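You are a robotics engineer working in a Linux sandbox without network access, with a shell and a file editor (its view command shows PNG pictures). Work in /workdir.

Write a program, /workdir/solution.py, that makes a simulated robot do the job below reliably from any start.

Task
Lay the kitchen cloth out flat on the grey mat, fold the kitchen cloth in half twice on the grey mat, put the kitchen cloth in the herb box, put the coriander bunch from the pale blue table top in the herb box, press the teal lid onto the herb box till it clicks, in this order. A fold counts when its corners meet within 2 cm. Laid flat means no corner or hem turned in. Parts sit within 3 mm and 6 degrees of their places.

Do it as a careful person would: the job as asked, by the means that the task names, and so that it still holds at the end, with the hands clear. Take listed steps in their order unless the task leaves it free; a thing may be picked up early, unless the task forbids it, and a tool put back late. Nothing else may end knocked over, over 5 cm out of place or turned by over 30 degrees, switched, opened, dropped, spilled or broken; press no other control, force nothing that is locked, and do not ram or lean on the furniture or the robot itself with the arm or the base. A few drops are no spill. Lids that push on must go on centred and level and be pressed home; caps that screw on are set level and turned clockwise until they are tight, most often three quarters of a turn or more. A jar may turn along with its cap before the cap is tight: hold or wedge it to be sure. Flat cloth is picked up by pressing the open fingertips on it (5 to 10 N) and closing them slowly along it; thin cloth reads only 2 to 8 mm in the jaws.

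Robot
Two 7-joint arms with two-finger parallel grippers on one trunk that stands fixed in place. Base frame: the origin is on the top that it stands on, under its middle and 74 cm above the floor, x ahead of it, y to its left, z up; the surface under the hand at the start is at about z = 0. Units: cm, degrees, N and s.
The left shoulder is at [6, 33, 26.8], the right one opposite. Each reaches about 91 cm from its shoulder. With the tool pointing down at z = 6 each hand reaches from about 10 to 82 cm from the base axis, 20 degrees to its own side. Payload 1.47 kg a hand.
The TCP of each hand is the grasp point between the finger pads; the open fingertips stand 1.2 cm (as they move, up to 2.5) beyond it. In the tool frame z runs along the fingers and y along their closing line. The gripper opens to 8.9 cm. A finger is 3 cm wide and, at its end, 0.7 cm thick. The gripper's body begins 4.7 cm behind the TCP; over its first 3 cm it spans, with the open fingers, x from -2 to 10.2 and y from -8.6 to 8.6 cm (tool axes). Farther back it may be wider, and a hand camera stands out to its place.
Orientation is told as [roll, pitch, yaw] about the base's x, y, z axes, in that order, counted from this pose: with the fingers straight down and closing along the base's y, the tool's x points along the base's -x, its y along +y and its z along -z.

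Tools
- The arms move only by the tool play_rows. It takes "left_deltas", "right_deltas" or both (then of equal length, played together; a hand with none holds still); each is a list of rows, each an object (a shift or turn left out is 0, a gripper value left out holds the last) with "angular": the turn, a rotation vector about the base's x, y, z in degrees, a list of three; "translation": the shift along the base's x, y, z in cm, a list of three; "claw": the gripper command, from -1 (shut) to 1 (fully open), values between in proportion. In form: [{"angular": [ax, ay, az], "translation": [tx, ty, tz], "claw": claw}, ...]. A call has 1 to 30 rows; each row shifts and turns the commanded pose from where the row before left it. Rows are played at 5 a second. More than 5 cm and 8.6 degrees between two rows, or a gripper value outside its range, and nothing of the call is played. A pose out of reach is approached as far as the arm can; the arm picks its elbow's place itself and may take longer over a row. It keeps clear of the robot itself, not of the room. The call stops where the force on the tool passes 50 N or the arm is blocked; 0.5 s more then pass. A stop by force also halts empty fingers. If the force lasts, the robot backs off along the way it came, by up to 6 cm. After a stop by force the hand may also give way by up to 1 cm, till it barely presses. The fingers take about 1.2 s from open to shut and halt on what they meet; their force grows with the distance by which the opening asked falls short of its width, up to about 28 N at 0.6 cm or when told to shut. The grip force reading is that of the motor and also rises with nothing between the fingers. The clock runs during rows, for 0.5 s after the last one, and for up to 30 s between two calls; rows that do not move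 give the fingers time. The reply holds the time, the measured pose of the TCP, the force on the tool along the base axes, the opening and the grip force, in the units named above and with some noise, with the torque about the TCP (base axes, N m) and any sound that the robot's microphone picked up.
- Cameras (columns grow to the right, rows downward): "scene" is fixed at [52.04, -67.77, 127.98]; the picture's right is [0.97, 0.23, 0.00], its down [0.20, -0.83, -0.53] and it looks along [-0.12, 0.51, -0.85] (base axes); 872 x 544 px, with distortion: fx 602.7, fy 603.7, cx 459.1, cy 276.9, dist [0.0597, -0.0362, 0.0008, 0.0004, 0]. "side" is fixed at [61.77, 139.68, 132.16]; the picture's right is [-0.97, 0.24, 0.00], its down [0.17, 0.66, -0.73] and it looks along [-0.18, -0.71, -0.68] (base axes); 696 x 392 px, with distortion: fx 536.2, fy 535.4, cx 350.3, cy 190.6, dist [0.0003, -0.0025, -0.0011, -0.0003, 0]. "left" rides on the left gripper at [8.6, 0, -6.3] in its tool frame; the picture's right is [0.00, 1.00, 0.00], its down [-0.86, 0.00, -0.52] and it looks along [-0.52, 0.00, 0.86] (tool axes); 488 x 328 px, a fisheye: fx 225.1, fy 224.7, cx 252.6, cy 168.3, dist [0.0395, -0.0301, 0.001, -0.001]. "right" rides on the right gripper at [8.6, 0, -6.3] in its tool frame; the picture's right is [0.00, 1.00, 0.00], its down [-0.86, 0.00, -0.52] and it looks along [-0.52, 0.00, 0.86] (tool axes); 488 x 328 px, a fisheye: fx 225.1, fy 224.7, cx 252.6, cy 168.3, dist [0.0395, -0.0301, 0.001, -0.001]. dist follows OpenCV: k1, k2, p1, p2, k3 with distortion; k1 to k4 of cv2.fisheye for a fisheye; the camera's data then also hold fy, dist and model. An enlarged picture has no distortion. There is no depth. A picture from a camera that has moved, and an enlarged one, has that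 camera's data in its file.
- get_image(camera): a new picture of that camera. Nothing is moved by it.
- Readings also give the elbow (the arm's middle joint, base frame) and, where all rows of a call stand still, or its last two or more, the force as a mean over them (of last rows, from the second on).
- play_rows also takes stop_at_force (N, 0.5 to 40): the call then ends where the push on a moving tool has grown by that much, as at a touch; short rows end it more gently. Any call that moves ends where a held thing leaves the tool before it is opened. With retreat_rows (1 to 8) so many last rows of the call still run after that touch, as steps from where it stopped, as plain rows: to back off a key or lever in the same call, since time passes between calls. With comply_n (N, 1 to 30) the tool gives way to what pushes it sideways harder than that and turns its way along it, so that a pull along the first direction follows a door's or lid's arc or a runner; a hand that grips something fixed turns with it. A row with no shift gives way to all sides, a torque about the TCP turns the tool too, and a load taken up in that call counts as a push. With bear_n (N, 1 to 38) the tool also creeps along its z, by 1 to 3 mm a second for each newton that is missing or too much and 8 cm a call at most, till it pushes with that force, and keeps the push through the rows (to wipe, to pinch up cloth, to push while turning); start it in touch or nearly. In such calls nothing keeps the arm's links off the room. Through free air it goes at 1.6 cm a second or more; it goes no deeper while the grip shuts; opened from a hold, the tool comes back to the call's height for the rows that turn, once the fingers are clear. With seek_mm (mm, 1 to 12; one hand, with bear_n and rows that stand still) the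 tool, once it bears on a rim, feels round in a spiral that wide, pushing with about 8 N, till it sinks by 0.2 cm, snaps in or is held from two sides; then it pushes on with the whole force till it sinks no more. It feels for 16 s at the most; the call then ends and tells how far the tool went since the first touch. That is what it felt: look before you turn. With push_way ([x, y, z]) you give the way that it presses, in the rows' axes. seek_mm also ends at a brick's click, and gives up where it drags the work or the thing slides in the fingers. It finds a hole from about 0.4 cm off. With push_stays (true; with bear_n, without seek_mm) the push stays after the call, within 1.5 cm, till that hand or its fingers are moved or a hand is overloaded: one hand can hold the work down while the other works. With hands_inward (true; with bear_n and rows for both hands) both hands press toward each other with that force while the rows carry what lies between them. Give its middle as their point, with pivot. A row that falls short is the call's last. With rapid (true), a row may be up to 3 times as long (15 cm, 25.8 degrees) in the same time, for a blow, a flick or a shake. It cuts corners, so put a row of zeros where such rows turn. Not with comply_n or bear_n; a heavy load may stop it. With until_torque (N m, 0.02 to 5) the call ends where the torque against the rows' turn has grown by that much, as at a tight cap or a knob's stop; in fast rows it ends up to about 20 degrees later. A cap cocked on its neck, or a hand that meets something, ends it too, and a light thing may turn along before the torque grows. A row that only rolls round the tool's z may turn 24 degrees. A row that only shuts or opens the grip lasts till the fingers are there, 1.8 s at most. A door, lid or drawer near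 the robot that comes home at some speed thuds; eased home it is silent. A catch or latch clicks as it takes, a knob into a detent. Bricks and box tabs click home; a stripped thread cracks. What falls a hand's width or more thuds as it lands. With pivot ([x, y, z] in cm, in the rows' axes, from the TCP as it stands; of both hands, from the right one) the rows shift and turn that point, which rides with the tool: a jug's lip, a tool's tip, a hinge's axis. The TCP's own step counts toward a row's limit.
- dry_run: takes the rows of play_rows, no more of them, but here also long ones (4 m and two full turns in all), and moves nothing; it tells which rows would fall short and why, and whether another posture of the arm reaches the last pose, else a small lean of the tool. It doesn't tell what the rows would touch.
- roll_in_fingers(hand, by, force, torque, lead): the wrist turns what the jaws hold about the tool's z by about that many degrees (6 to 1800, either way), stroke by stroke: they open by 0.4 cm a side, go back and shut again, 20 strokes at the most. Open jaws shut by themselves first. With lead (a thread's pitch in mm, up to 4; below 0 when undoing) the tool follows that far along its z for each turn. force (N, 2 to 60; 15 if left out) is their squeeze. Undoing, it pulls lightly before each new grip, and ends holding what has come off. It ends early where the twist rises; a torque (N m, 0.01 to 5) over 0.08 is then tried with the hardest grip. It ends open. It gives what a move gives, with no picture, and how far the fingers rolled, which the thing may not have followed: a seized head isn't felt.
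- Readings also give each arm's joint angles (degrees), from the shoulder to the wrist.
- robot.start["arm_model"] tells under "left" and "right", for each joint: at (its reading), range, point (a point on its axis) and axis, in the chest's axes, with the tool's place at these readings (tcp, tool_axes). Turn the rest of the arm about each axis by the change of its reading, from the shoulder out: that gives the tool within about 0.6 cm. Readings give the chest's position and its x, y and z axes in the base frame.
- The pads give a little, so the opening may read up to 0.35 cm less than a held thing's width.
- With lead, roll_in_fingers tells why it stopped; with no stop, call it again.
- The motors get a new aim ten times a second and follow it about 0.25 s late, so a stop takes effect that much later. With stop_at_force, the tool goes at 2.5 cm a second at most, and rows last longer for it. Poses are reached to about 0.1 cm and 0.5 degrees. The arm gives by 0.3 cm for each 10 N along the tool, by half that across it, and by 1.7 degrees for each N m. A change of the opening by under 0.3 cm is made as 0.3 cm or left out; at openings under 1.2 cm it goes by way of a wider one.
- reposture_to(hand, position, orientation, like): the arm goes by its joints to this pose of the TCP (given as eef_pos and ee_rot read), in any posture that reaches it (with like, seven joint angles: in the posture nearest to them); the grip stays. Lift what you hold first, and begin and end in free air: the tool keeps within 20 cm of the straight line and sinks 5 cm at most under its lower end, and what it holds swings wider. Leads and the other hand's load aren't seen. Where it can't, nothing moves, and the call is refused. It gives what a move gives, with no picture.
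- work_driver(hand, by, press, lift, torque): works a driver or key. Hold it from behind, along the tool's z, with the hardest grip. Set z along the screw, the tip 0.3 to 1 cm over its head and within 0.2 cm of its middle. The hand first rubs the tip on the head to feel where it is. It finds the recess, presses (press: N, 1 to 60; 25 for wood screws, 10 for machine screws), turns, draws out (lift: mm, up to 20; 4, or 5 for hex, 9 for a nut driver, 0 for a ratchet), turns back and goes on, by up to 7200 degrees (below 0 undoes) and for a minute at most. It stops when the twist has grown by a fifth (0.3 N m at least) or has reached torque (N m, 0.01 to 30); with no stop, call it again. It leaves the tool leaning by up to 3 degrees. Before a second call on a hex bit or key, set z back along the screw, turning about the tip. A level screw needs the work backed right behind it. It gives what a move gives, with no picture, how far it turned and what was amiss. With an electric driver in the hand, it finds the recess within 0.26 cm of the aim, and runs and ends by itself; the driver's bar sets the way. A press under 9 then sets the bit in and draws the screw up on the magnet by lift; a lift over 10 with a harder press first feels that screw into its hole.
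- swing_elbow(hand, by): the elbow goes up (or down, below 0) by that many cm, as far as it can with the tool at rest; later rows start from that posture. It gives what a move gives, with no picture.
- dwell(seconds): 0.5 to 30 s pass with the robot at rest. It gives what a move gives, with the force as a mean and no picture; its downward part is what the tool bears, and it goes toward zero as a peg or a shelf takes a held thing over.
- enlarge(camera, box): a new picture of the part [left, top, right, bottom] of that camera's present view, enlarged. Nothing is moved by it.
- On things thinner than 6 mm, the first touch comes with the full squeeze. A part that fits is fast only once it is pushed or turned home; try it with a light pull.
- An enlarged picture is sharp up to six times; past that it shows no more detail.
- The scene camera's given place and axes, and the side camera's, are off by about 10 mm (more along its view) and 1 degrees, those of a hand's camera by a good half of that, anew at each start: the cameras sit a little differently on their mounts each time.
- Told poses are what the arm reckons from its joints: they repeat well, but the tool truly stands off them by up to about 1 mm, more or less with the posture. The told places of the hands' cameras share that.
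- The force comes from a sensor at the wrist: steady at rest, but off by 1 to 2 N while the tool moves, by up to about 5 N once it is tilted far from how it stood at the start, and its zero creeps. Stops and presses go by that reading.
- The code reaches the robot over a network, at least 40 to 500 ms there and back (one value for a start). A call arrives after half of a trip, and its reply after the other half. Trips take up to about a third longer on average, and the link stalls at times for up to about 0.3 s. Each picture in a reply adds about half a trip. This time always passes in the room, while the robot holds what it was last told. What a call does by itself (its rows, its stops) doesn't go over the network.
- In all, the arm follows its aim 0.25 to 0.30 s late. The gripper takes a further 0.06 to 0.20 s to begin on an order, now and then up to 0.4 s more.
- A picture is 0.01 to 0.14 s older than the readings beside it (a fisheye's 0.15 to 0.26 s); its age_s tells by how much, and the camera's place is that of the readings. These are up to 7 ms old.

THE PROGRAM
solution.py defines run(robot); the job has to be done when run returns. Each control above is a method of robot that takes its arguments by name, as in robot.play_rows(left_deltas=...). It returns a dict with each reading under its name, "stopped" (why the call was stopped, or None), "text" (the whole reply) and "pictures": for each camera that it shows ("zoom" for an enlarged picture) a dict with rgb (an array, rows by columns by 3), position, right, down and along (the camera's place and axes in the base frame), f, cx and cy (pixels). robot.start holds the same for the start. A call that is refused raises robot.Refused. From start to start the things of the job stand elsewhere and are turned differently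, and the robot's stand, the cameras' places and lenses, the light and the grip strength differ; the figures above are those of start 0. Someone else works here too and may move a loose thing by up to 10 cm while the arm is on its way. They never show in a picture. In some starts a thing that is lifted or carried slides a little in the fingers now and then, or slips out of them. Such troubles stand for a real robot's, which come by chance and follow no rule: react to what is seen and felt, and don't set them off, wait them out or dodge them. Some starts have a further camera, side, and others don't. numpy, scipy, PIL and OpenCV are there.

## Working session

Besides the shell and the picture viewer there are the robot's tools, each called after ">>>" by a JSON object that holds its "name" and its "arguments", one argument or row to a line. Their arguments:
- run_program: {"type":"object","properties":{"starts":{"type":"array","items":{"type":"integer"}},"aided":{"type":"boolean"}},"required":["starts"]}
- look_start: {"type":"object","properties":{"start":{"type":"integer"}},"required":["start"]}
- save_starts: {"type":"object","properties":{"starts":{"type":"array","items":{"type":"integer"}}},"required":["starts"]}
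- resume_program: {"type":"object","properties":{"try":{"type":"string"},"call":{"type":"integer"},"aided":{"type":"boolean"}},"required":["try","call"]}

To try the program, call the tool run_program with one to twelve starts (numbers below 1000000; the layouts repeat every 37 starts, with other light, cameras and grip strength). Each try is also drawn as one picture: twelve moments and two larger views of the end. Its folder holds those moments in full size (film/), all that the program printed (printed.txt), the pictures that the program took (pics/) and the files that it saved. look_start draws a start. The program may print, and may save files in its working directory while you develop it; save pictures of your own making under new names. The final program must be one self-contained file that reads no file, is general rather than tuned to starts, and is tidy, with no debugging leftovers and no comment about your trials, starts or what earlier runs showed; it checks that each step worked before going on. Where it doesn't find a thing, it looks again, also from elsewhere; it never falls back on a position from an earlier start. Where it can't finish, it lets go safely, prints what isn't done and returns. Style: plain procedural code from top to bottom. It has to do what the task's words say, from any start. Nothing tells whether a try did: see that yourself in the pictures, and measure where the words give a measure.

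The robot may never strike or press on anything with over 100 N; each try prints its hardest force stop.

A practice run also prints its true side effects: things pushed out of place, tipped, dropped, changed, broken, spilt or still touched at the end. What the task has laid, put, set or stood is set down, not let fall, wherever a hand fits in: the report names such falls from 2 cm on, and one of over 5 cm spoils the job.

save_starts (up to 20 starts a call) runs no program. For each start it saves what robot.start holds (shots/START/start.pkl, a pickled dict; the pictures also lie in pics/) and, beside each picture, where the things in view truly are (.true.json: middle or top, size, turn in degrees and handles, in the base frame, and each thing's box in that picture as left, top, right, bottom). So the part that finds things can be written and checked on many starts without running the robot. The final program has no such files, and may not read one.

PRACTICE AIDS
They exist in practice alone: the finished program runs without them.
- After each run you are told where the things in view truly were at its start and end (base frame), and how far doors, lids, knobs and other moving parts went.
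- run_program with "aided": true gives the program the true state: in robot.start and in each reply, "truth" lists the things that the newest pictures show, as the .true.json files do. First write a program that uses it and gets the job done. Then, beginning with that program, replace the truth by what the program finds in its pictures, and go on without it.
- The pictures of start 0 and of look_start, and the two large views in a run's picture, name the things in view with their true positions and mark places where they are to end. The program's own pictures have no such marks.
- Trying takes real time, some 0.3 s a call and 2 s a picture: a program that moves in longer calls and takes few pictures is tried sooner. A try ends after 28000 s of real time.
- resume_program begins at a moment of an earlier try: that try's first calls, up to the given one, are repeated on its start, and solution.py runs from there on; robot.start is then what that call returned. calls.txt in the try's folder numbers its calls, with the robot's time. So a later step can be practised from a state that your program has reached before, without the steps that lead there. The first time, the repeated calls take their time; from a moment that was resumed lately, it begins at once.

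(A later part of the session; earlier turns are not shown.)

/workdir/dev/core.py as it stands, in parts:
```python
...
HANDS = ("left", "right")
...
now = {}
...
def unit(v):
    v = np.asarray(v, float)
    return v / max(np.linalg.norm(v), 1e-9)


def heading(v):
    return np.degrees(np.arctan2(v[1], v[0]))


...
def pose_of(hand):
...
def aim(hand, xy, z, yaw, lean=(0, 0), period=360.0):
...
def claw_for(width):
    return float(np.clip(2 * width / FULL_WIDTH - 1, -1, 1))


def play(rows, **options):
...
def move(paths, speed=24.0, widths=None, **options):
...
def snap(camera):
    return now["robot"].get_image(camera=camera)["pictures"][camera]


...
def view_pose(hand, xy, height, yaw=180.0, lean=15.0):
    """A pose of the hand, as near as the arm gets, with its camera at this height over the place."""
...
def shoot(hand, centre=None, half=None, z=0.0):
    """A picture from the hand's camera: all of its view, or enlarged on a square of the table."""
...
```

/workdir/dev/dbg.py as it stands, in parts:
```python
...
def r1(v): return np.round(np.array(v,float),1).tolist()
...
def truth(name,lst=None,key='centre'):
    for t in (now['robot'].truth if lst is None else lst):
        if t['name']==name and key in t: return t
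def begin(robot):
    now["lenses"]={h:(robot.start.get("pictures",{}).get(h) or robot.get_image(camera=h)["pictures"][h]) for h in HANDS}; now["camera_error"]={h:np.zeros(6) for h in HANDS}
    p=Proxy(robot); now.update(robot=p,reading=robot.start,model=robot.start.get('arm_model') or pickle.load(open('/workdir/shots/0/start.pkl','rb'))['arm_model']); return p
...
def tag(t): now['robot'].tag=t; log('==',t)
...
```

```bash
cd /workdir; cat runs/006_start2/log.txt | cut -c1-220 | tail -90; ls runs/006_start2 runs/006_start2/film; ls runs/006_start2/*.py
```

```text
     cloth [[19.9, 41.9, 0.1], [29.1, 44.3, 0.1], [22.7, 57.7, 2.6], [11.8, 46.4, 0.1]] 0.27 top6.8
6 get_image w15 left heap
7 play_rows w20 t15.6 
     l n20 [16.6, 54.8, 3.1] [0, 0, -37] F[0.2, 0.4, 0.6] w4.0 q[-71, -17, 9, 174, 7, 24, 74]
     cloth [[19.9, 41.9, 0.1], [29.1, 44.3, 0.1], [22.7, 57.8, 2.5], [11.4, 46.3, 0.1]] 0.27 top6.6
8 play_rows w41 t23.3 bear_n=6
     l n6 [16.6, 54.9, 2.7] [0, 0, -37] F[-0.6, -0.5, 5.6] w0.88 q[-71, -16, 9, 174, 7, 22, 74]
     cloth [[19.9, 41.9, 0.1], [29.1, 44.2, 0.1], [22.4, 58.2, 2.5], [11.6, 48.3, 0.1]] 0.26 top6.6
9 play_rows w60 t30.1 
     l n30 [36.0, 7.0, 35.1] [0, 0, -180] F[0.0, 0.1, 0.0] w0.32 q[-15, -24, 44, 112, 17, 85, 26]
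     r n30 [36.0, -23.9, 42.0] [0, 0, -180] F[0.0, -0.1, -0.2] w8.88 q[32, -29, -10, 112, -5, 97, 22]
     cloth [[36.5, 11.9, 18.0], [36.3, 6.9, 5.9], [29.6, 9.0, 13.0], [35.0, 12.6, 27.3]] 0.12 top34.9
10 play_rows w69 t33.3 
     l n9 [36.1, 39.8, 9.8] [0, 0, -180] F[-0.1, -0.1, 0.2] w0.32 q[-28, -19, 17, 159, 9, 39, -19]
     r n9 [36.0, -24.0, 42.0] [0, 0, -180] F[0.0, -0.2, -0.2] w8.88 q[32, -29, -10, 112, -5, 97, 22]
     cloth [[32.7, 31.6, 0.4], [38.8, 15.1, 0.9], [31.0, 22.1, 0.4], [33.2, 41.7, 0.1]] 0.32 top9.7
== trail
11 play_rows w74 t35.7 
     r n8 [38.0, 10.0, 25.9] [0, 12, 180] F[0.1, 0.1, -0.3] w8.88 q[41, 7, 17, 106, -14, 62, 64]
     cloth [[32.7, 31.6, 0.4], [38.8, 15.1, 0.9], [31.0, 22.1, 0.4], [33.2, 41.7, 0.1]] 0.32 top9.7
12 get_image w76 right trail
13 play_rows w84 t40.4 
     r n15 [38.7, 17.0, 3.5] [0, 0, -84] F[0.1, -0.4, -0.3] w4.0 q[37, 41, 24, 96, -21, 48, -27]
     cloth [[32.7, 31.6, 0.4], [38.8, 15.1, 0.9], [31.0, 22.1, 0.4], [33.2, 41.7, 0.1]] 0.32 top9.7
14 play_rows w99 t48.2 bear_n=6
     r n6 [38.8, 17.1, 2.9] [0, 1, -84] F[-0.6, -0.9, 5.8] w0.24 q[37, 42, 24, 96, -21, 47, -27]
     cloth [[32.6, 31.6, 0.4], [39.1, 14.7, 0.4], [31.5, 22.0, 0.4], [33.2, 41.7, 0.1]] 0.31 top9.7
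15 play_rows w106 t50.4 
     l n4 [36.0, 36.9, 19.9] [0, 0, -180] F[0.0, -0.1, 0.0] w0.32 q[-26, -33, 17, 151, 11, 62, -17]
     r n4 [38.6, 19.9, 19.6] [0, 0, -84] F[0.1, -0.4, -0.3] w0.24 q[39, 34, 27, 78, -16, 72, -29]
     cloth [[33.6, 33.0, 2.4], [38.9, 17.5, 16.9], [34.4, 27.5, 0.4], [33.3, 39.7, 10.3]] 0.23 top19.8
16 play_rows w115 t54.0 
     l n12 [24.0, 31.9, 26.1] [0, 0, -180] F[0.9, -4.3, 0.0] w0.32 q[-19, -66, 13, 156, 13, 90, -14]
     r n12 [23.9, 4.2, 26.1] [0, 0, -180] F[-0.8, 4.2, -0.4] w0.24 q[38, -13, 24, 124, 6, 68, 59]
     cloth [[24.0, 20.6, 13.8], [21.6, 4.2, 23.6], [20.8, 25.1, 4.8], [20.8, 34.1, 16.3]] 0.18 top25.9
17 play_rows w120 t55.4 stop_at_force=3
     l n10 [24.0, 32.3, 26.1] [1, 0, -180] F[1.1, -6.0, 0.2] w0.35 q[-20, -66, 12, 156, 12, 90, -14]
     r n10 [23.7, 3.7, 26.2] [-1, 0, -180] F[-1.1, 5.5, -0.5] w0.24 q[38, -15, 24, 126, 7, 68, 58]
     STOP stopped in row 3 (right hand): the force on the tool changed by as much as was asked; the commanded pose now lies on the row's line, as far along as t
     stopped in row 3 (right hand): the force on the tool changed by as much as was asked; the commanded pose now lies on the row's line, as far along as the tool got
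     cloth [[23.6, 20.5, 14.9], [21.5, 3.8, 23.6], [20.1, 25.2, 5.3], [20.9, 34.6, 16.3]] 0.17 top25.9
stretched 28.571372035658346
18 play_rows w129 t58.6 
     l n13 [46.2, 32.0, 3.4] [-1, 0, 180] F[-0.2, -4.7, 3.1] w0.32 q[-33, 11, 33, 143, -14, 28, 12]
     r n13 [46.1, 4.2, 3.4] [1, 0, 180] F[-1.1, 3.9, 0.4] w0.24 q[29, 32, 15, 109, -13, 41, 52]
     cloth [[35.6, 18.5, 0.4], [43.8, 4.2, 0.8], [24.6, 22.2, 0.4], [39.3, 32.2, 0.9]] 0.52 top3.3
19 play_rows w134 t61.0 
     l n1 [46.2, 31.8, 3.5] [-1, 0, 180] F[0.2, 0.0, 0.2] w4.03 q[-32, 11, 33, 143, -14, 29, 12]
     cloth [[35.4, 16.6, 0.4], [44.0, 3.9, 0.6], [24.7, 21.4, 0.4], [39.2, 31.9, 0.7]] 0.57 top3.7
20 play_rows w139 t63.1 
     l n7 [37.8, 22.3, 27.8] [0, 12, 180] F[-0.4, -0.6, 0.6] w8.88 q[-19, -46, 32, 144, 22, 65, -1]
     cloth [[35.4, 16.6, 0.4], [44.0, 3.9, 0.6], [24.7, 21.4, 0.4], [39.1, 31.9, 0.7]] 0.58 top3.6
== diag
21 get_image w140 left diag
edge 26.05340668703423
22 play_rows w145 t66.2 
     l n6 [26.5, 21.4, 3.4] [-1, -2, 177] F[0.3, 0.2, 0.3] w4.0 q[-6, -23, 45, 172, 34, 31, 4]
     cloth [[35.4, 16.6, 0.4], [44.0, 3.9, 0.6], [24.7, 21.4, 0.4], [39.1, 31.9, 0.7]] 0.58 top3.6
23 play_rows w167 t78.3 bear_n=6
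     l n6 [26.6, 21.4, 3.0] [-1, -2, 177] F[1.0, 0.3, 1.8] w0.29 q[-6, -22, 46, 172, 34, 30, 4]
     cloth [[35.3, 16.6, 0.4], [44.0, 3.9, 0.6], [24.7, 21.5, 1.6], [39.1, 31.5, 0.9]] 0.55 top3.3
24 play_rows w173 t80.6 
     l n4 [27.5, 20.5, 19.8] [0, 0, 177] F[0.1, 0.1, 0.0] w0.29 q[-4, -52, 29, 158, 24, 72, 4]
     r n4 [45.2, 4.8, 19.9] [0, 0, 180] F[-0.1, -0.5, -0.2] w0.24 q[28, 16, 18, 102, -6, 62, 48]
     cloth [[42.1, 4.6, 0.4], [43.0, 4.8, 17.4], [25.7, 20.7, 18.4], [33.7, 30.2, 0.4]] 0.38 top18.4
25 play_rows w178 t82.8 
     l n6 [22.0, 28.9, 27.0] [0, 0, 180] F[0.2, -0.1, 0.1] w0.29 q[-6, -69, 11, 155, 10, 94, -2]
     r n6 [22.0, 7.0, 27.0] [0, 0, -180] F[-0.1, -0.4, -0.2] w0.24 q[37, -10, 29, 120, 6, 69, 63]
     cloth [[23.2, 2.6, 4.7], [19.7, 7.0, 24.5], [20.2, 29.0, 25.5], [22.1, 31.9, 3.4]] 0.23 top25.5
26 play_rows w182 t84.9 stop_at_force=3
     l n10 [22.0, 31.3, 27.0] [0, 0, 180] F[-0.1, -2.5, 0.0] w0.29 q[-8, -69, 7, 156, 7, 93, -5]
     r n10 [22.0, 4.7, 27.0] [0, 0, -180] F[0.0, 2.2, -0.2] w0.24 q[37, -15, 27, 124, 7, 70, 61]
     STOP stopped in row 7 (left hand): the force on the tool changed by as much as was asked; the commanded pose now lies on the row's line, as far along as th
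     stopped in row 7 (left hand): the force on the tool changed by as much as was asked; the commanded pose now lies on the row's line, as far along as the tool got
     cloth [[23.1, 2.6, 4.4], [19.7, 4.7, 24.5], [20.2, 31.4, 25.6], [23.4, 32.7, 3.0]] 0.17 top25.6
stretched 26.650067542128294
27 play_rows w194 t89.3 
     l n15 [45.8, 31.0, 3.3] [0, 0, -180] F[0.3, -0.1, 2.0] w0.29 q[-15, 9, 18, 144, -6, 27, 8]
     r n15 [46.0, 5.0, 3.4] [0, 0, 180] F[-0.3, -0.4, -0.2] w0.24 q[28, 32, 17, 108, -14, 41, 53]
     cloth [[28.6, 2.8, 0.4], [43.7, 4.9, 0.8], [44.0, 31.0, 1.9], [28.3, 34.4, 1.1]] 0.8 top1.9
28 play_rows w197 t91.5 
     l n1 [45.8, 31.0, 3.3] [0, 0, -180] F[0.2, 0.1, 0.2] w3.97 q[-15, 9, 18, 144, -6, 27, 8]
     r n1 [46.0, 5.0, 3.4] [0, 0, 180] F[-0.3, -0.6, -0.1] w4.03 q[28, 32, 17, 108, -14, 41, 53]
     cloth [[28.6, 2.8, 0.4], [43.7, 5.7, 0.5], [43.8, 32.5, 1.4], [28.3, 34.4, 1.1]] 0.82 top2.2
29 play_rows w202 t94.6 
     l n8 [40.2, 20.1, 28.0] [0, 12, 180] F[0.1, -0.5, -0.1] w8.88 q[-7, -35, 25, 140, 13, 61, 10]
     r n8 [36.1, -12.0, 32.0] [0, 0, 180] F[-0.3, -0.5, -0.2] w4.03 q[18, -23, 14, 124, 6, 79, 30]
     cloth [[28.6, 2.8, 0.4], [43.7, 5.7, 0.6], [44.0, 32.1, 2.3], [28.3, 34.4, 1.1]] 0.83 top2.3
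== flat
30 get_image w204 left flat
runs/006_start2:
calls.txt
film
film.png
log.txt
pics
pics.pkl
printed.txt
solution.py

runs/006_start2/film:
00_0s.png
01_8s.png
02_16s.png
03_30s.png
04_36s.png
05_48s.png
06_54s.png
07_61s.png
08_66s.png
09_85s.png
10_92s.png
11_95s.png
runs/006_start2/solution.py
```

```bash
cd /workdir; python dev/show.py 006 all 6 240 2 ; cat runs/006_start2/solution.py 2>/dev/null | head -120
```

```text
import sys; sys.path.insert(0,'/workdir/dev')
from dbg import *
def oc(): return np.array(truth('kitchen cloth')['own_corners'])
def pinch(hand,xy,yaw,ground,width=4.0):
    top=aim(hand,xy,9,yaw,period=180); low=aim(hand,xy,ground+3.0,top[3])
    move({hand:[top,low]},widths={hand:width})
    play({hand:[{'translation':[0,0,0]}]*2+[{'claw':claw_for(w)} for w in np.linspace(width,0,5)[1:]]},bear_n=6)
def look(hand,xy,z=26):
    move({hand:[aim(hand,[xy[0]+2,xy[1]],z,-180,(12,0))]},widths={hand:8.9}); snap(hand)
def stretch(xy,z,most):
    L,R=pose_of('left'),pose_of('right'); d=np.linalg.norm(L[:2]-R[:2])
    def at(w): return {'left':[aim('left',[xy[0],xy[1]+w/2],z,-180)],'right':[aim('right',[xy[0],xy[1]-w/2],z,-180)]}
    move(at(most-8))
    move(at(most+1),speed=2.5,stop_at_force=3)
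    L,R=pose_of('left'),pose_of('right'); d=np.linalg.norm(L[:2]-R[:2]); log('stretched',d)
    return d
def lay(m,w,h,x_end):
    def at(x,z): return [aim('left',[x,m[1]+w/2],z,-180),aim('right',[x,m[1]-w/2],z,-180)]
    P=np.array([at(x_end-h-8,h+4),at(x_end-h-3,h),at(x_end-8,7),at(x_end,3.3)])
    move({'left':P[:,0],'right':P[:,1]},speed=15)
def run(robot):
    robot=begin(robot)
    m=np.array(truth('grey mat',key='top')['top'])
    settle_posture('left',aim('left',[40,42],45,-180,(20,0)))
    settle_posture('right',aim('right',[40,-10],45,-180,(20,0)))
    tag('survey'); snap('left'); snap('right')
    cl=truth('kitchen cloth'); ce=np.array(cl['centre'])
    tag('heap'); look('left',[max(ce[0],26),ce[1]],24)
    tips=np.array(cl['corners']); tip=max(tips,key=lambda t:np.linalg.norm(t[:2]-ce[:2])-3*max(0,22-np.linalg.norm(t[:2]-[6,33])))
    u=unit(ce[:2]-tip[:2]); g=tip[:2]+2*u
    pinch('left',g,heading(u),0)
    p=pose_of('left')
    move({'left':[aim('left',g,30,p[3]),aim('left',[36,m[1]+12],43,-180),aim('left',[36,m[1]-14],41,-180),aim('left',[36,m[1]-8],30,-180),aim('left',[36,m[1]+14],12,-180),aim('left',[36,m[1]+22],10,-180)],
          'right':[aim('right',[36,min(m[1]-42,-10)],42,-180)]*6})
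    tag('trail'); look('right',[36,m[1]-8])
    c=oc(); k=np.argmin(c[:,1]); u=unit(pose_of('left')[:2]-c[k,:2]); g=c[k,:2]+1.8*u
    pinch('right',g,heading(u),0.3)
    L,R=pose_of('left'),pose_of('right')
    move({'left':[aim('left',L[:2]-[0,3],20,-180)],'right':[aim('right',R[:2]+[0,3],20,R[3])]})
    w=stretch([24,m[1]],26,36)
    lay(m,w-0.7,18,46)
    play({'left':[{'claw':claw_for(4)}]})
    L=pose_of('left'); move({'left':[aim('left',L[:2],12,L[3]),aim('left',[38,m[1]+4],28,-180,(12,0))]},widths={'left':8.9})
    tag('diag'); snap('left')
    c=oc(); ks=[(k+1)%4,(k+3)%4]; j=max(ks,key=lambda j:c[j,1]); o=[(j+1)%4,(j+3)%4]
    u=unit(unit(c[o[0],:2]-c[j,:2])+unit(c[o[1],:2]-c[j,:2])); g=c[j,:2]+1.8*u; ln=np.linalg.norm(c[j]-c[k]); log('edge',ln)
    pinch('left',g,heading(u),0.3)
    L,R=pose_of('left'),pose_of('right'); mid=(L+R)[:2]/2
    move({'left':[aim('left',.9*L[:2]+.1*mid,20,L[3])],'right':[aim('right',.9*R[:2]+.1*mid,20,R[3])]})
    long=ln>26
    w=stretch([22,m[1]],27 if long else 35,30 if long else 22)
    lay(m,w-0.7,22 if long else 30,46 if long else 50)
    play({h:[{'claw':claw_for(4)}] for h in HANDS})
    L,R=pose_of('left'),pose_of('right')
    move({'left':[aim('left',L[:2],12,L[3]),aim('left',[40,m[1]+2],28,-180,(12,0))],'right':[aim('right',R[:2],12,R[3]),aim('right',[36,m[1]-30],32,-180)]},widths={'left':8.9})
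    tag('flat'); snap('left')
    print(oc().tolist(),time.time()-robot.t0)
```

View /tmp/m.png

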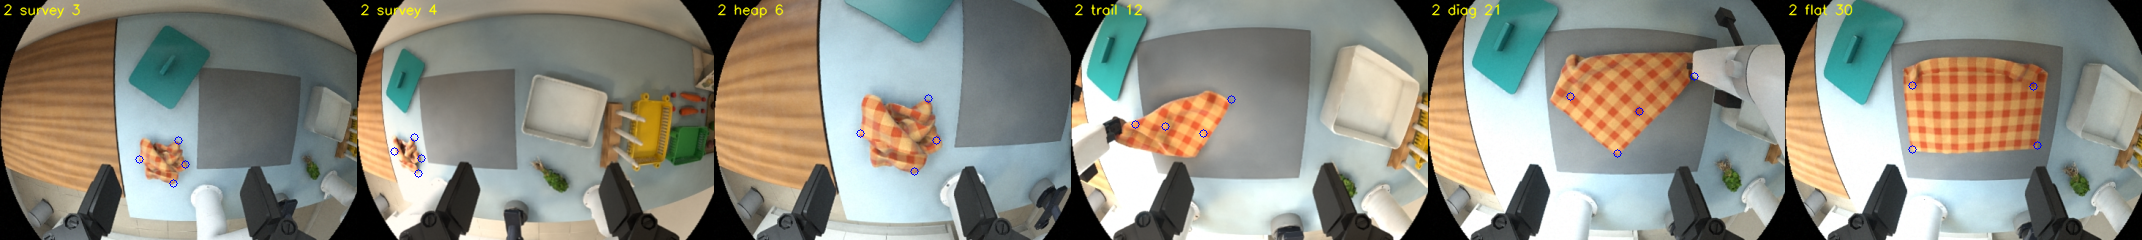

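View /workdir/runs/006_start2/film.png

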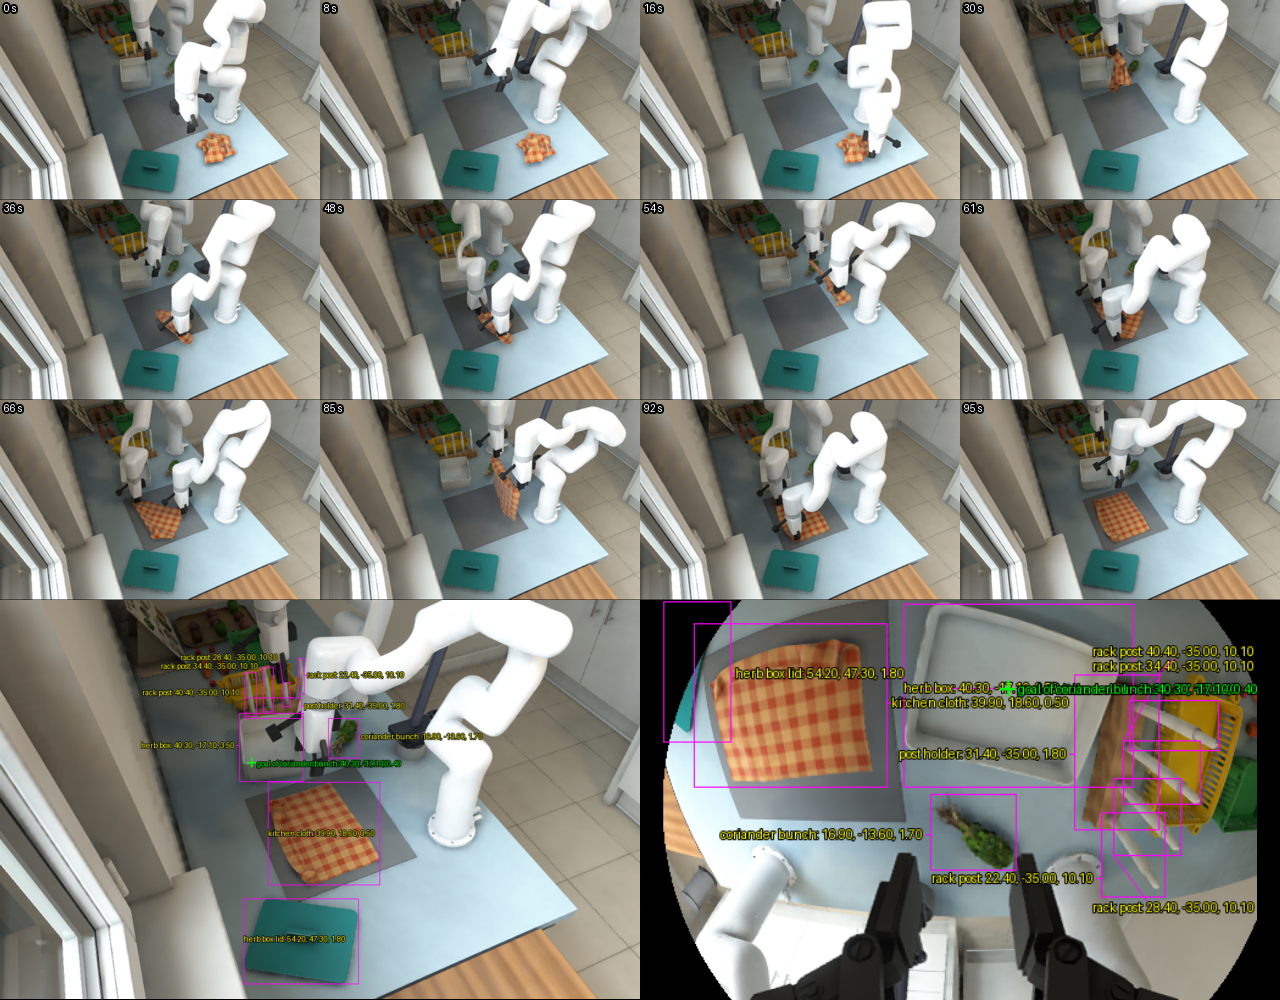

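```bash
cd /workdir; cat > solution.py <<'EOF'
import sys; sys.path.insert(0,'/workdir/dev')
from dbg import *
def oc(): return np.array(truth('kitchen cloth')['own_corners'])
STILL={'translation':[0,0,0]}
def pinch(grips,width):
    move({h:[np.r_[p[:2],9,p[3:]],p] for h,p in grips.items()},widths={h:width for h in grips})
    play({h:[STILL]*2+[{'claw':claw_for(w)} for w in np.linspace(width,0,5)[1:]]+[STILL] for h in grips},bear_n=6.5)
def run(robot):
    robot=begin(robot)
    now['reading']=robot.dwell(seconds=0.5)
    c=oc(); tag('before'); shoot('left',c[:,:2].mean(0)+[3,0],22)
    a={'left':c[3,:2],'right':c[0,:2]}; inw={'left':unit([1,-1]),'right':unit([1,1])}
    g={h:aim(h,a[h]+2.0*inw[h],3.2,heading(inw[h]),period=180) for h in HANDS}
    pinch(g,2.8)
    def at(x,z,s=0): return [aim(h,[x,g[h][1]+s*inw[h][1]],z,g[h][3]) for h in HANDS]
    P=np.array([at(33,10,.3),at(44,26,.3),at(52,29,.3)])
    move({'left':P[:,0],'right':P[:,1]})
    robot.dwell(seconds=0.5); print('hang',oc().tolist(),r1(pose_of('left')))
    tag('hang'); snap('scene')
    P=np.array([at(50,24,.3),at(36,8,.3),at(32,4.5,.2),at(28.5,3.2,0)])
    move({'left':P[:,0],'right':P[:,1]},speed=15)
    print('laid',oc().tolist())
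    play({h:[{'claw':claw_for(3)}] for h in HANDS})
    L,R=pose_of('left'),pose_of('right')
    move({'left':[aim('left',L[:2],12,L[3]),view_pose('left',[40,18],38)],'right':[aim('right',R[:2],12,R[3]),aim('right',[36,-15],32,-180)]},widths={'left':8.9})
    tag('flat'); snap('left'); shoot('left',[40,18],24)
    print(oc().tolist(),truth('kitchen cloth')['lies_open'],truth('kitchen cloth')['top_z'],time.time()-robot.t0)
EOF
```

```text
(no output)
```

>>> {"name": "resume_program", "arguments": {
  "try": "006_start2",
  "call": 30,
  "aided": true
}}

```text
start 2: the program ran to its end; ended at 121 s after 13 calls; force stops 0; side effects: none; picture: runs/008_start2/film.png
truly, at the start (base frame, cm): kitchen cloth middle [22.8, 50.1, 2.0], its own corners [[19.9, 41.9, 0.1], [29.1, 44.3, 0.1], [22.7, 57.7, 2.6], [11.8, 46.4, 0.1]], 27% lying open; grey mat top [36.4, 18.0, 0.3], turned -90.0 degrees; herb box top [40.3, -17.1, 0.4], turned -103.0 degrees; coriander bunch middle [16.9, -13.6, 1.7], turned 44.0 degrees; herb box middle [40.3, -17.1, 3.5], turned -103.0 degrees; herb box lid middle [54.2, 47.3, 1.8], turned 146.0 degrees
truly, at the end (base frame, cm): kitchen cloth middle [39.3, 19.0, 0.6], its own corners [[26.9, 2.9, 1.2], [51.3, 3.2, 1.4], [51.4, 35.5, 0.4], [27.4, 34.9, 0.6]], 95% lying open; grey mat top [36.4, 18.0, 0.3], turned -90.0 degrees; herb box top [40.3, -17.1, 0.4], turned -103.0 degrees; coriander bunch middle [16.9, -13.6, 1.7], turned 44.0 degrees; herb box middle [40.3, -17.1, 3.5], turned -103.0 degrees; herb box lid middle [54.2, 47.3, 1.8], turned 146.0 degrees; rack post middle [34.4, -35.0, 10.1], turned -90.0 degrees; rack post middle [40.4, -35.0, 10.1], turned -90.0 degrees; rack post middle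 [28.4, -35.0, 10.1], turned -90.0 degrees; rack post middle [22.4, -35.0, 10.1], turned -90.0 degrees; post holder middle [31.4, -35.0, 1.8], turned -90.0 degrees
hang [[50.5, 2.8, 27.1], [54.5, 2.9, 5.3], [55.9, 33.9, 4.5], [50.8, 34.5, 25.8]] [51.7, 32.7, 28.8, -224.8, -0.1, 0.4]
laid [[27.3, 2.8, 1.8], [51.3, 3.2, 1.4], [51.3, 35.5, 0.4], [28.0, 34.9, 0.5]]
[[26.9, 2.9, 1.2], [51.3, 3.2, 1.4], [51.4, 35.5, 0.4], [27.4, 34.9, 0.6]] 0.95 2.2 45.46957087516785
```

```bash
cd /workdir; python dev/show.py 008 all 2 488; cat runs/008_start2/log.txt | cut -c1-200
```

```text
1 dwell w1 t96.1 seconds=0.5
     cloth [[28.6, 2.8, 0.4], [43.7, 5.7, 0.6], [44.0, 32.1, 2.3], [28.3, 34.4, 1.1]] 0.83 top2.3
== before
2 enlarge w2 left before
3 play_rows w4 t98.9 
     l n9 [29.7, 33.0, 3.2] [0, -1, 135] F[0.4, 0.1, 0.1] w2.75 q[-2, -19, 4, 175, 2, 25, -46]
     r n9 [30.0, 4.2, 3.2] [0, 0, -135] F[0.0, -0.6, -0.1] w2.85 q[32, 17, 24, 134, -14, 31, 22]
     cloth [[28.6, 2.8, 0.4], [43.7, 5.7, 0.6], [44.0, 32.1, 2.3], [28.3, 34.4, 1.0]] 0.83 top2.3
4 play_rows w22 t108.8 bear_n=6.5
     l n7 [29.8, 33.0, 2.9] [1, 0, 135] F[-0.2, -1.2, 6.4] w0.13 q[-2, -17, 3, 175, 2, 23, -46]
     r n7 [30.1, 4.4, 2.9] [0, 0, -135] F[-0.4, -0.5, 5.5] w0.24 q[32, 18, 24, 134, -14, 30, 22]
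     cloth [[28.8, 3.0, 1.4], [43.2, 5.8, 0.6], [44.0, 32.1, 2.5], [27.9, 34.5, 0.4]] 0.78 top2.5
5 play_rows w28 t111.8 
     l n8 [51.7, 32.7, 28.8] [0, 0, 135] F[0.2, 0.2, -0.1] w0.08 q[-2, -4, 2, 112, 0, 73, -44]
     r n8 [51.9, 4.2, 28.6] [0, 0, -135] F[-0.4, -0.5, -0.3] w0.24 q[23, 24, 21, 77, -9, 80, -1]
     cloth [[50.5, 2.8, 27.1], [56.8, 3.8, 5.6], [55.9, 33.7, 4.6], [50.8, 34.5, 25.8]] 0.2 top27.1
6 dwell w30 t112.9 seconds=0.5
     cloth [[50.5, 2.8, 27.1], [54.5, 2.9, 5.3], [55.9, 33.9, 4.5], [50.8, 34.5, 25.8]] 0.2 top27.1
== hang
7 get_image w32 scene hang
8 play_rows w38 t116.3 
     l n12 [28.6, 33.0, 3.2] [3, -3, 135] F[0.6, 0.2, 0.8] w0.08 q[-1, -19, 2, 174, 1, 29, -46]
     r n12 [28.6, 4.2, 3.3] [0, 0, -135] F[0.2, 0.0, -0.3] w0.24 q[33, 16, 25, 136, -13, 30, 23]
     cloth [[27.3, 2.8, 1.8], [51.3, 3.2, 1.4], [51.3, 35.5, 0.4], [28.0, 34.9, 0.5]] 0.92 top2.5
9 play_rows w40 t117.7 
     l n1 [28.6, 33.0, 3.2] [3, -3, 135] F[0.1, 0.3, 0.5] w3.01 q[-1, -19, 2, 174, 1, 29, -46]
     r n1 [28.5, 4.2, 3.3] [0, 0, -135] F[-0.1, -0.6, -0.1] w3.04 q[33, 16, 25, 136, -13, 30, 23]
     cloth [[26.9, 2.9, 1.2], [51.3, 3.2, 1.4], [51.4, 35.5, 0.4], [28.2, 35.1, 0.7]] 0.94 top2.2
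10 play_rows w43 t120.7 
     l n10 [33.3, 18.0, 29.6] [0, 15, -180] F[0.1, -1.1, 0.2] w8.88 q[-4, -52, 28, 146, 19, 68, 12]
     r n10 [36.0, -15.0, 32.0] [0, 0, -180] F[-0.1, -0.4, -0.4] w3.04 q[15, -26, 13, 126, 5, 80, 25]
     cloth [[26.9, 2.9, 1.2], [51.3, 3.2, 1.4], [51.4, 35.5, 0.4], [27.4, 34.9, 0.6]] 0.95 top2.2
== flat
11 get_image w44 left flat
12 enlarge w45 left flat
```

View /tmp/m.png

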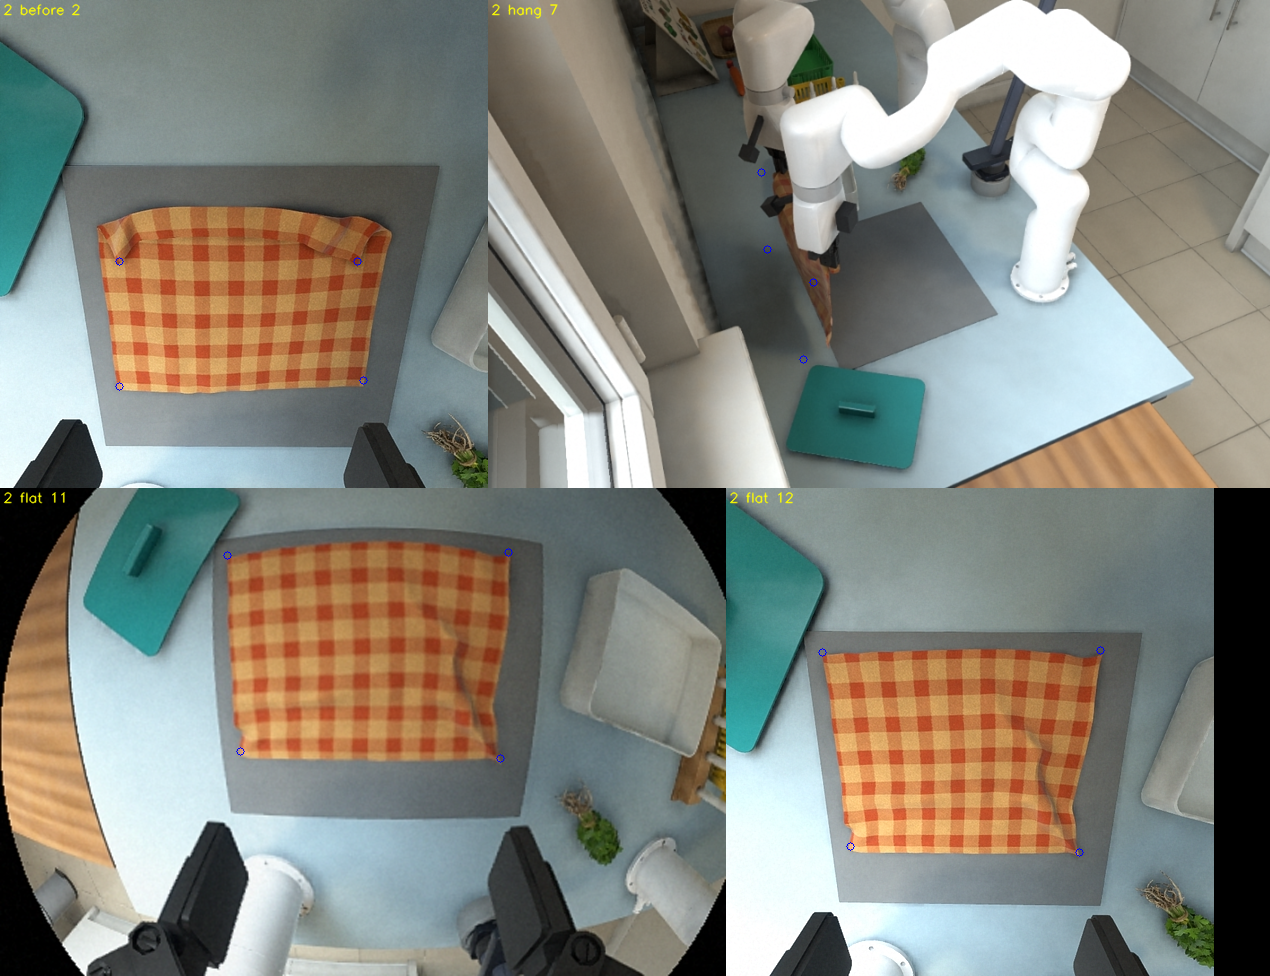

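```bash
cd /workdir; cat > solution.py <<'EOF'
import sys; sys.path.insert(0,'/workdir/dev')
from dbg import *
def oc(): return np.array(truth('kitchen cloth')['own_corners'])
STILL={'translation':[0,0,0]}
def pinch(grips,width):
    move({h:[np.r_[pose_of(h)[:2],12,pose_of(h)[3:]],np.r_[p[:2],10,p[3:]],p] for h,p in grips.items()},widths={h:width for h in grips})
    play({h:[STILL]*2+[{'claw':claw_for(w)} for w in np.linspace(width,0,5)[1:]]+[STILL] for h in grips},bear_n=6.5)
def relay(name,s,mode,off,width,slack=0.0):
    c=oc(); ks=np.argsort(s*c[:,0])[:2]; ks=ks[np.argsort(-c[ks,1])]
    a=dict(zip(HANDS,c[ks,:2])); inw={'left':np.array([s,-1.]),'right':np.array([s,1.])}
    close={h:{'perp':inw[h]*[1,-1],'bis':inw[h],'x':[1,0],'y':[0,1]}[mode] for h in HANDS}
    g={h:aim(h,a[h]+off*inw[h],3.2,heading(close[h])+90,period=180) for h in HANDS}
    t=now['reading']['time_s']
    pinch(g,width)
    ws=[now['reading'][h+'_width'] for h in HANDS]; t=now['reading']['time_s']-t
    w=g['left'][1]-g['right'][1]
    def at(x,z,w): return [aim(h,[x,18-inw[h][1]*w/2],z,g[h][3]) for h in HANDS]
    def go(P,**k): P=np.array(P); return move({'left':P[:,0],'right':P[:,1]},**k)
    e=28.5 if s>0 else 50.5
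    go([at(g['left'][0]+4*s,10,w-.6),at(e+14*s,24,w-.6),at(e+23*s,28,w-.6)])
    go([at(e+23*s,28,w+4)],speed=2.5,stop_at_force=2)
    w2=pose_of('left')[1]-pose_of('right')[1]; F=[now['reading'][h+'_wrist_force'][1] for h in HANDS]; w2-=slack
    go([at(e+22*s,24,w2),at(e+8*s,8,w2),at(e+4*s,4.2,w2),at(e,3.2,w2)],speed=15)
    o1=truth('kitchen cloth')['lies_open']
    play({h:[{'claw':claw_for(width)}] for h in HANDS})
    L,R=pose_of('left'),pose_of('right')
    move({'left':[aim('left',L[:2],12,L[3]),view_pose('left',[40,18],38)],'right':[aim('right',R[:2],12,R[3]),aim('right',[38,-10],22,-180)]})
    tag(name); shoot('left',[40,18],20); T=truth('kitchen cloth')
    print(name,s,mode,off,width,'t%.0f'%t,ws,'w %.1f %.1f'%(w,w2),F,o1,T['lies_open'],T['top_z'],oc().tolist())
def run(robot):
    robot=begin(robot)
    now['reading']=robot.dwell(seconds=0.5)
    A=np.array
    relay('A',1,'bis',A([1.5,1.5]),3.2,.3)
    relay('B',-1,'x',A([1.3,1.5]),3.2,.3)
    relay('C',1,'y',A([1.5,1.3]),3.2,.3)
    relay('D',-1,'perp',A([1.4,1.4]),2.8,.3)
    relay('E',1,'x',A([1.3,1.5]),3.2,.3)
    relay('F',-1,'bis',A([1.5,1.5]),3.2,.3)
EOF
```

```text
(no output)
```

>>> {"name": "resume_program", "arguments": {
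  "try": "006_start2",
  "call": 30,
  "aided": true
}}

```text
start 2: the program ran to its end; ended at 243 s after 51 calls; force stops 0; side effects: none; picture: runs/009_start2/film.png
truly, at the start (base frame, cm): kitchen cloth middle [22.8, 50.1, 2.0], its own corners [[19.9, 41.9, 0.1], [29.1, 44.3, 0.1], [22.7, 57.7, 2.6], [11.8, 46.4, 0.1]], 27% lying open; grey mat top [36.4, 18.0, 0.3], turned -90.0 degrees; herb box top [40.3, -17.1, 0.4], turned -103.0 degrees; coriander bunch middle [16.9, -13.6, 1.7], turned 44.0 degrees; herb box middle [40.3, -17.1, 3.5], turned -103.0 degrees; herb box lid middle [54.2, 47.3, 1.8], turned 146.0 degrees
truly, at the end (base frame, cm): kitchen cloth middle [38.9, 11.2, 1.4], its own corners [[35.1, 11.7, 0.9], [51.6, 10.4, 0.4], [44.0, 18.8, 0.7], [37.9, 8.0, 0.4]], 40% lying open; grey mat top [36.4, 18.0, 0.3], turned -90.0 degrees; herb box top [45.8, -15.7, 0.4], turned -103.0 degrees; coriander bunch middle [16.9, -13.6, 1.7], turned 44.0 degrees; herb box middle [45.8, -15.7, 3.5], turned -103.0 degrees; herb box lid middle [54.2, 47.3, 1.8], turned 146.0 degrees; rack post middle [34.4, -35.0, 10.1], turned -90.0 degrees; rack post middle [40.4, -35.0, 10.1], turned -90.0 degrees; rack post middle [28.4, -35.0, 10.1], turned -90.0 degrees; rack post middle [22.4, -35.0, 10.1], turned -90.0 degrees; post holder middle [31.4, -35.0, 1.8], turned -90.0 degrees; yellow basket middle [33.4, -49.5, 3.1], turned 0.0 degrees
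A 1 bis [1.5 1.5] 3.2 t13 [0.24, 0.16] w 28.6 28.5 [-1.1, 0.7] 0.95 0.96 1.6 [[26.4, 3.0, 0.4], [51.0, 2.8, 1.2], [51.5, 34.4, 0.4], [26.9, 33.1, 0.4]]
B -1 x [1.3 1.5] 3.2 t9 [0.19, 0.16] w 28.6 28.9 [-1.7, 1.3] 0.83 0.85 1.9 [[29.5, 0.8, 0.4], [49.0, 3.6, 0.5], [52.2, 32.4, 1.7], [33.5, 31.5, 1.1]]
C 1 y [1.5 1.3] 3.2 t8 [0.24, 0.88] w 28.1 27.0 [-2.7, 2.2] 0.8 0.83 2.6 [[26.4, 2.6, 0.5], [47.8, 7.3, 2.2], [44.1, 37.8, 1.0], [26.7, 33.9, 0.4]]
D -1 perp [1.4 1.4] 2.8 t10 [0.19, 0.0] w 27.7 31.4 [0.2, -0.6] 0.43 0.44 3.4 [[29.0, 10.4, 0.4], [39.5, 33.6, 0.5], [52.0, 35.1, 0.7], [30.3, 38.7, 0.1]]
E 1 x [1.3 1.5] 3.2 t12 [0.67, 0.19] w 25.3 29.1 [0.0, -0.4] 0.3 0.3 3.9 [[27.5, 1.5, 0.9], [48.2, 9.0, 3.9], [45.2, 26.0, 0.4], [37.2, 7.5, 0.4]]
F -1 bis [1.5 1.5] 3.2 t12 [0.0, 0.61] w 14.0 13.8 [0.3, -0.7] 0.38 0.4 4.6 [[35.1, 11.7, 0.9], [51.6, 10.4, 0.4], [44.0, 18.8, 0.7], [37.9, 8.0, 0.4]]
```

```bash
cd /workdir; python dev/show.py 009 all 3 400
```

```text
(no output)
```

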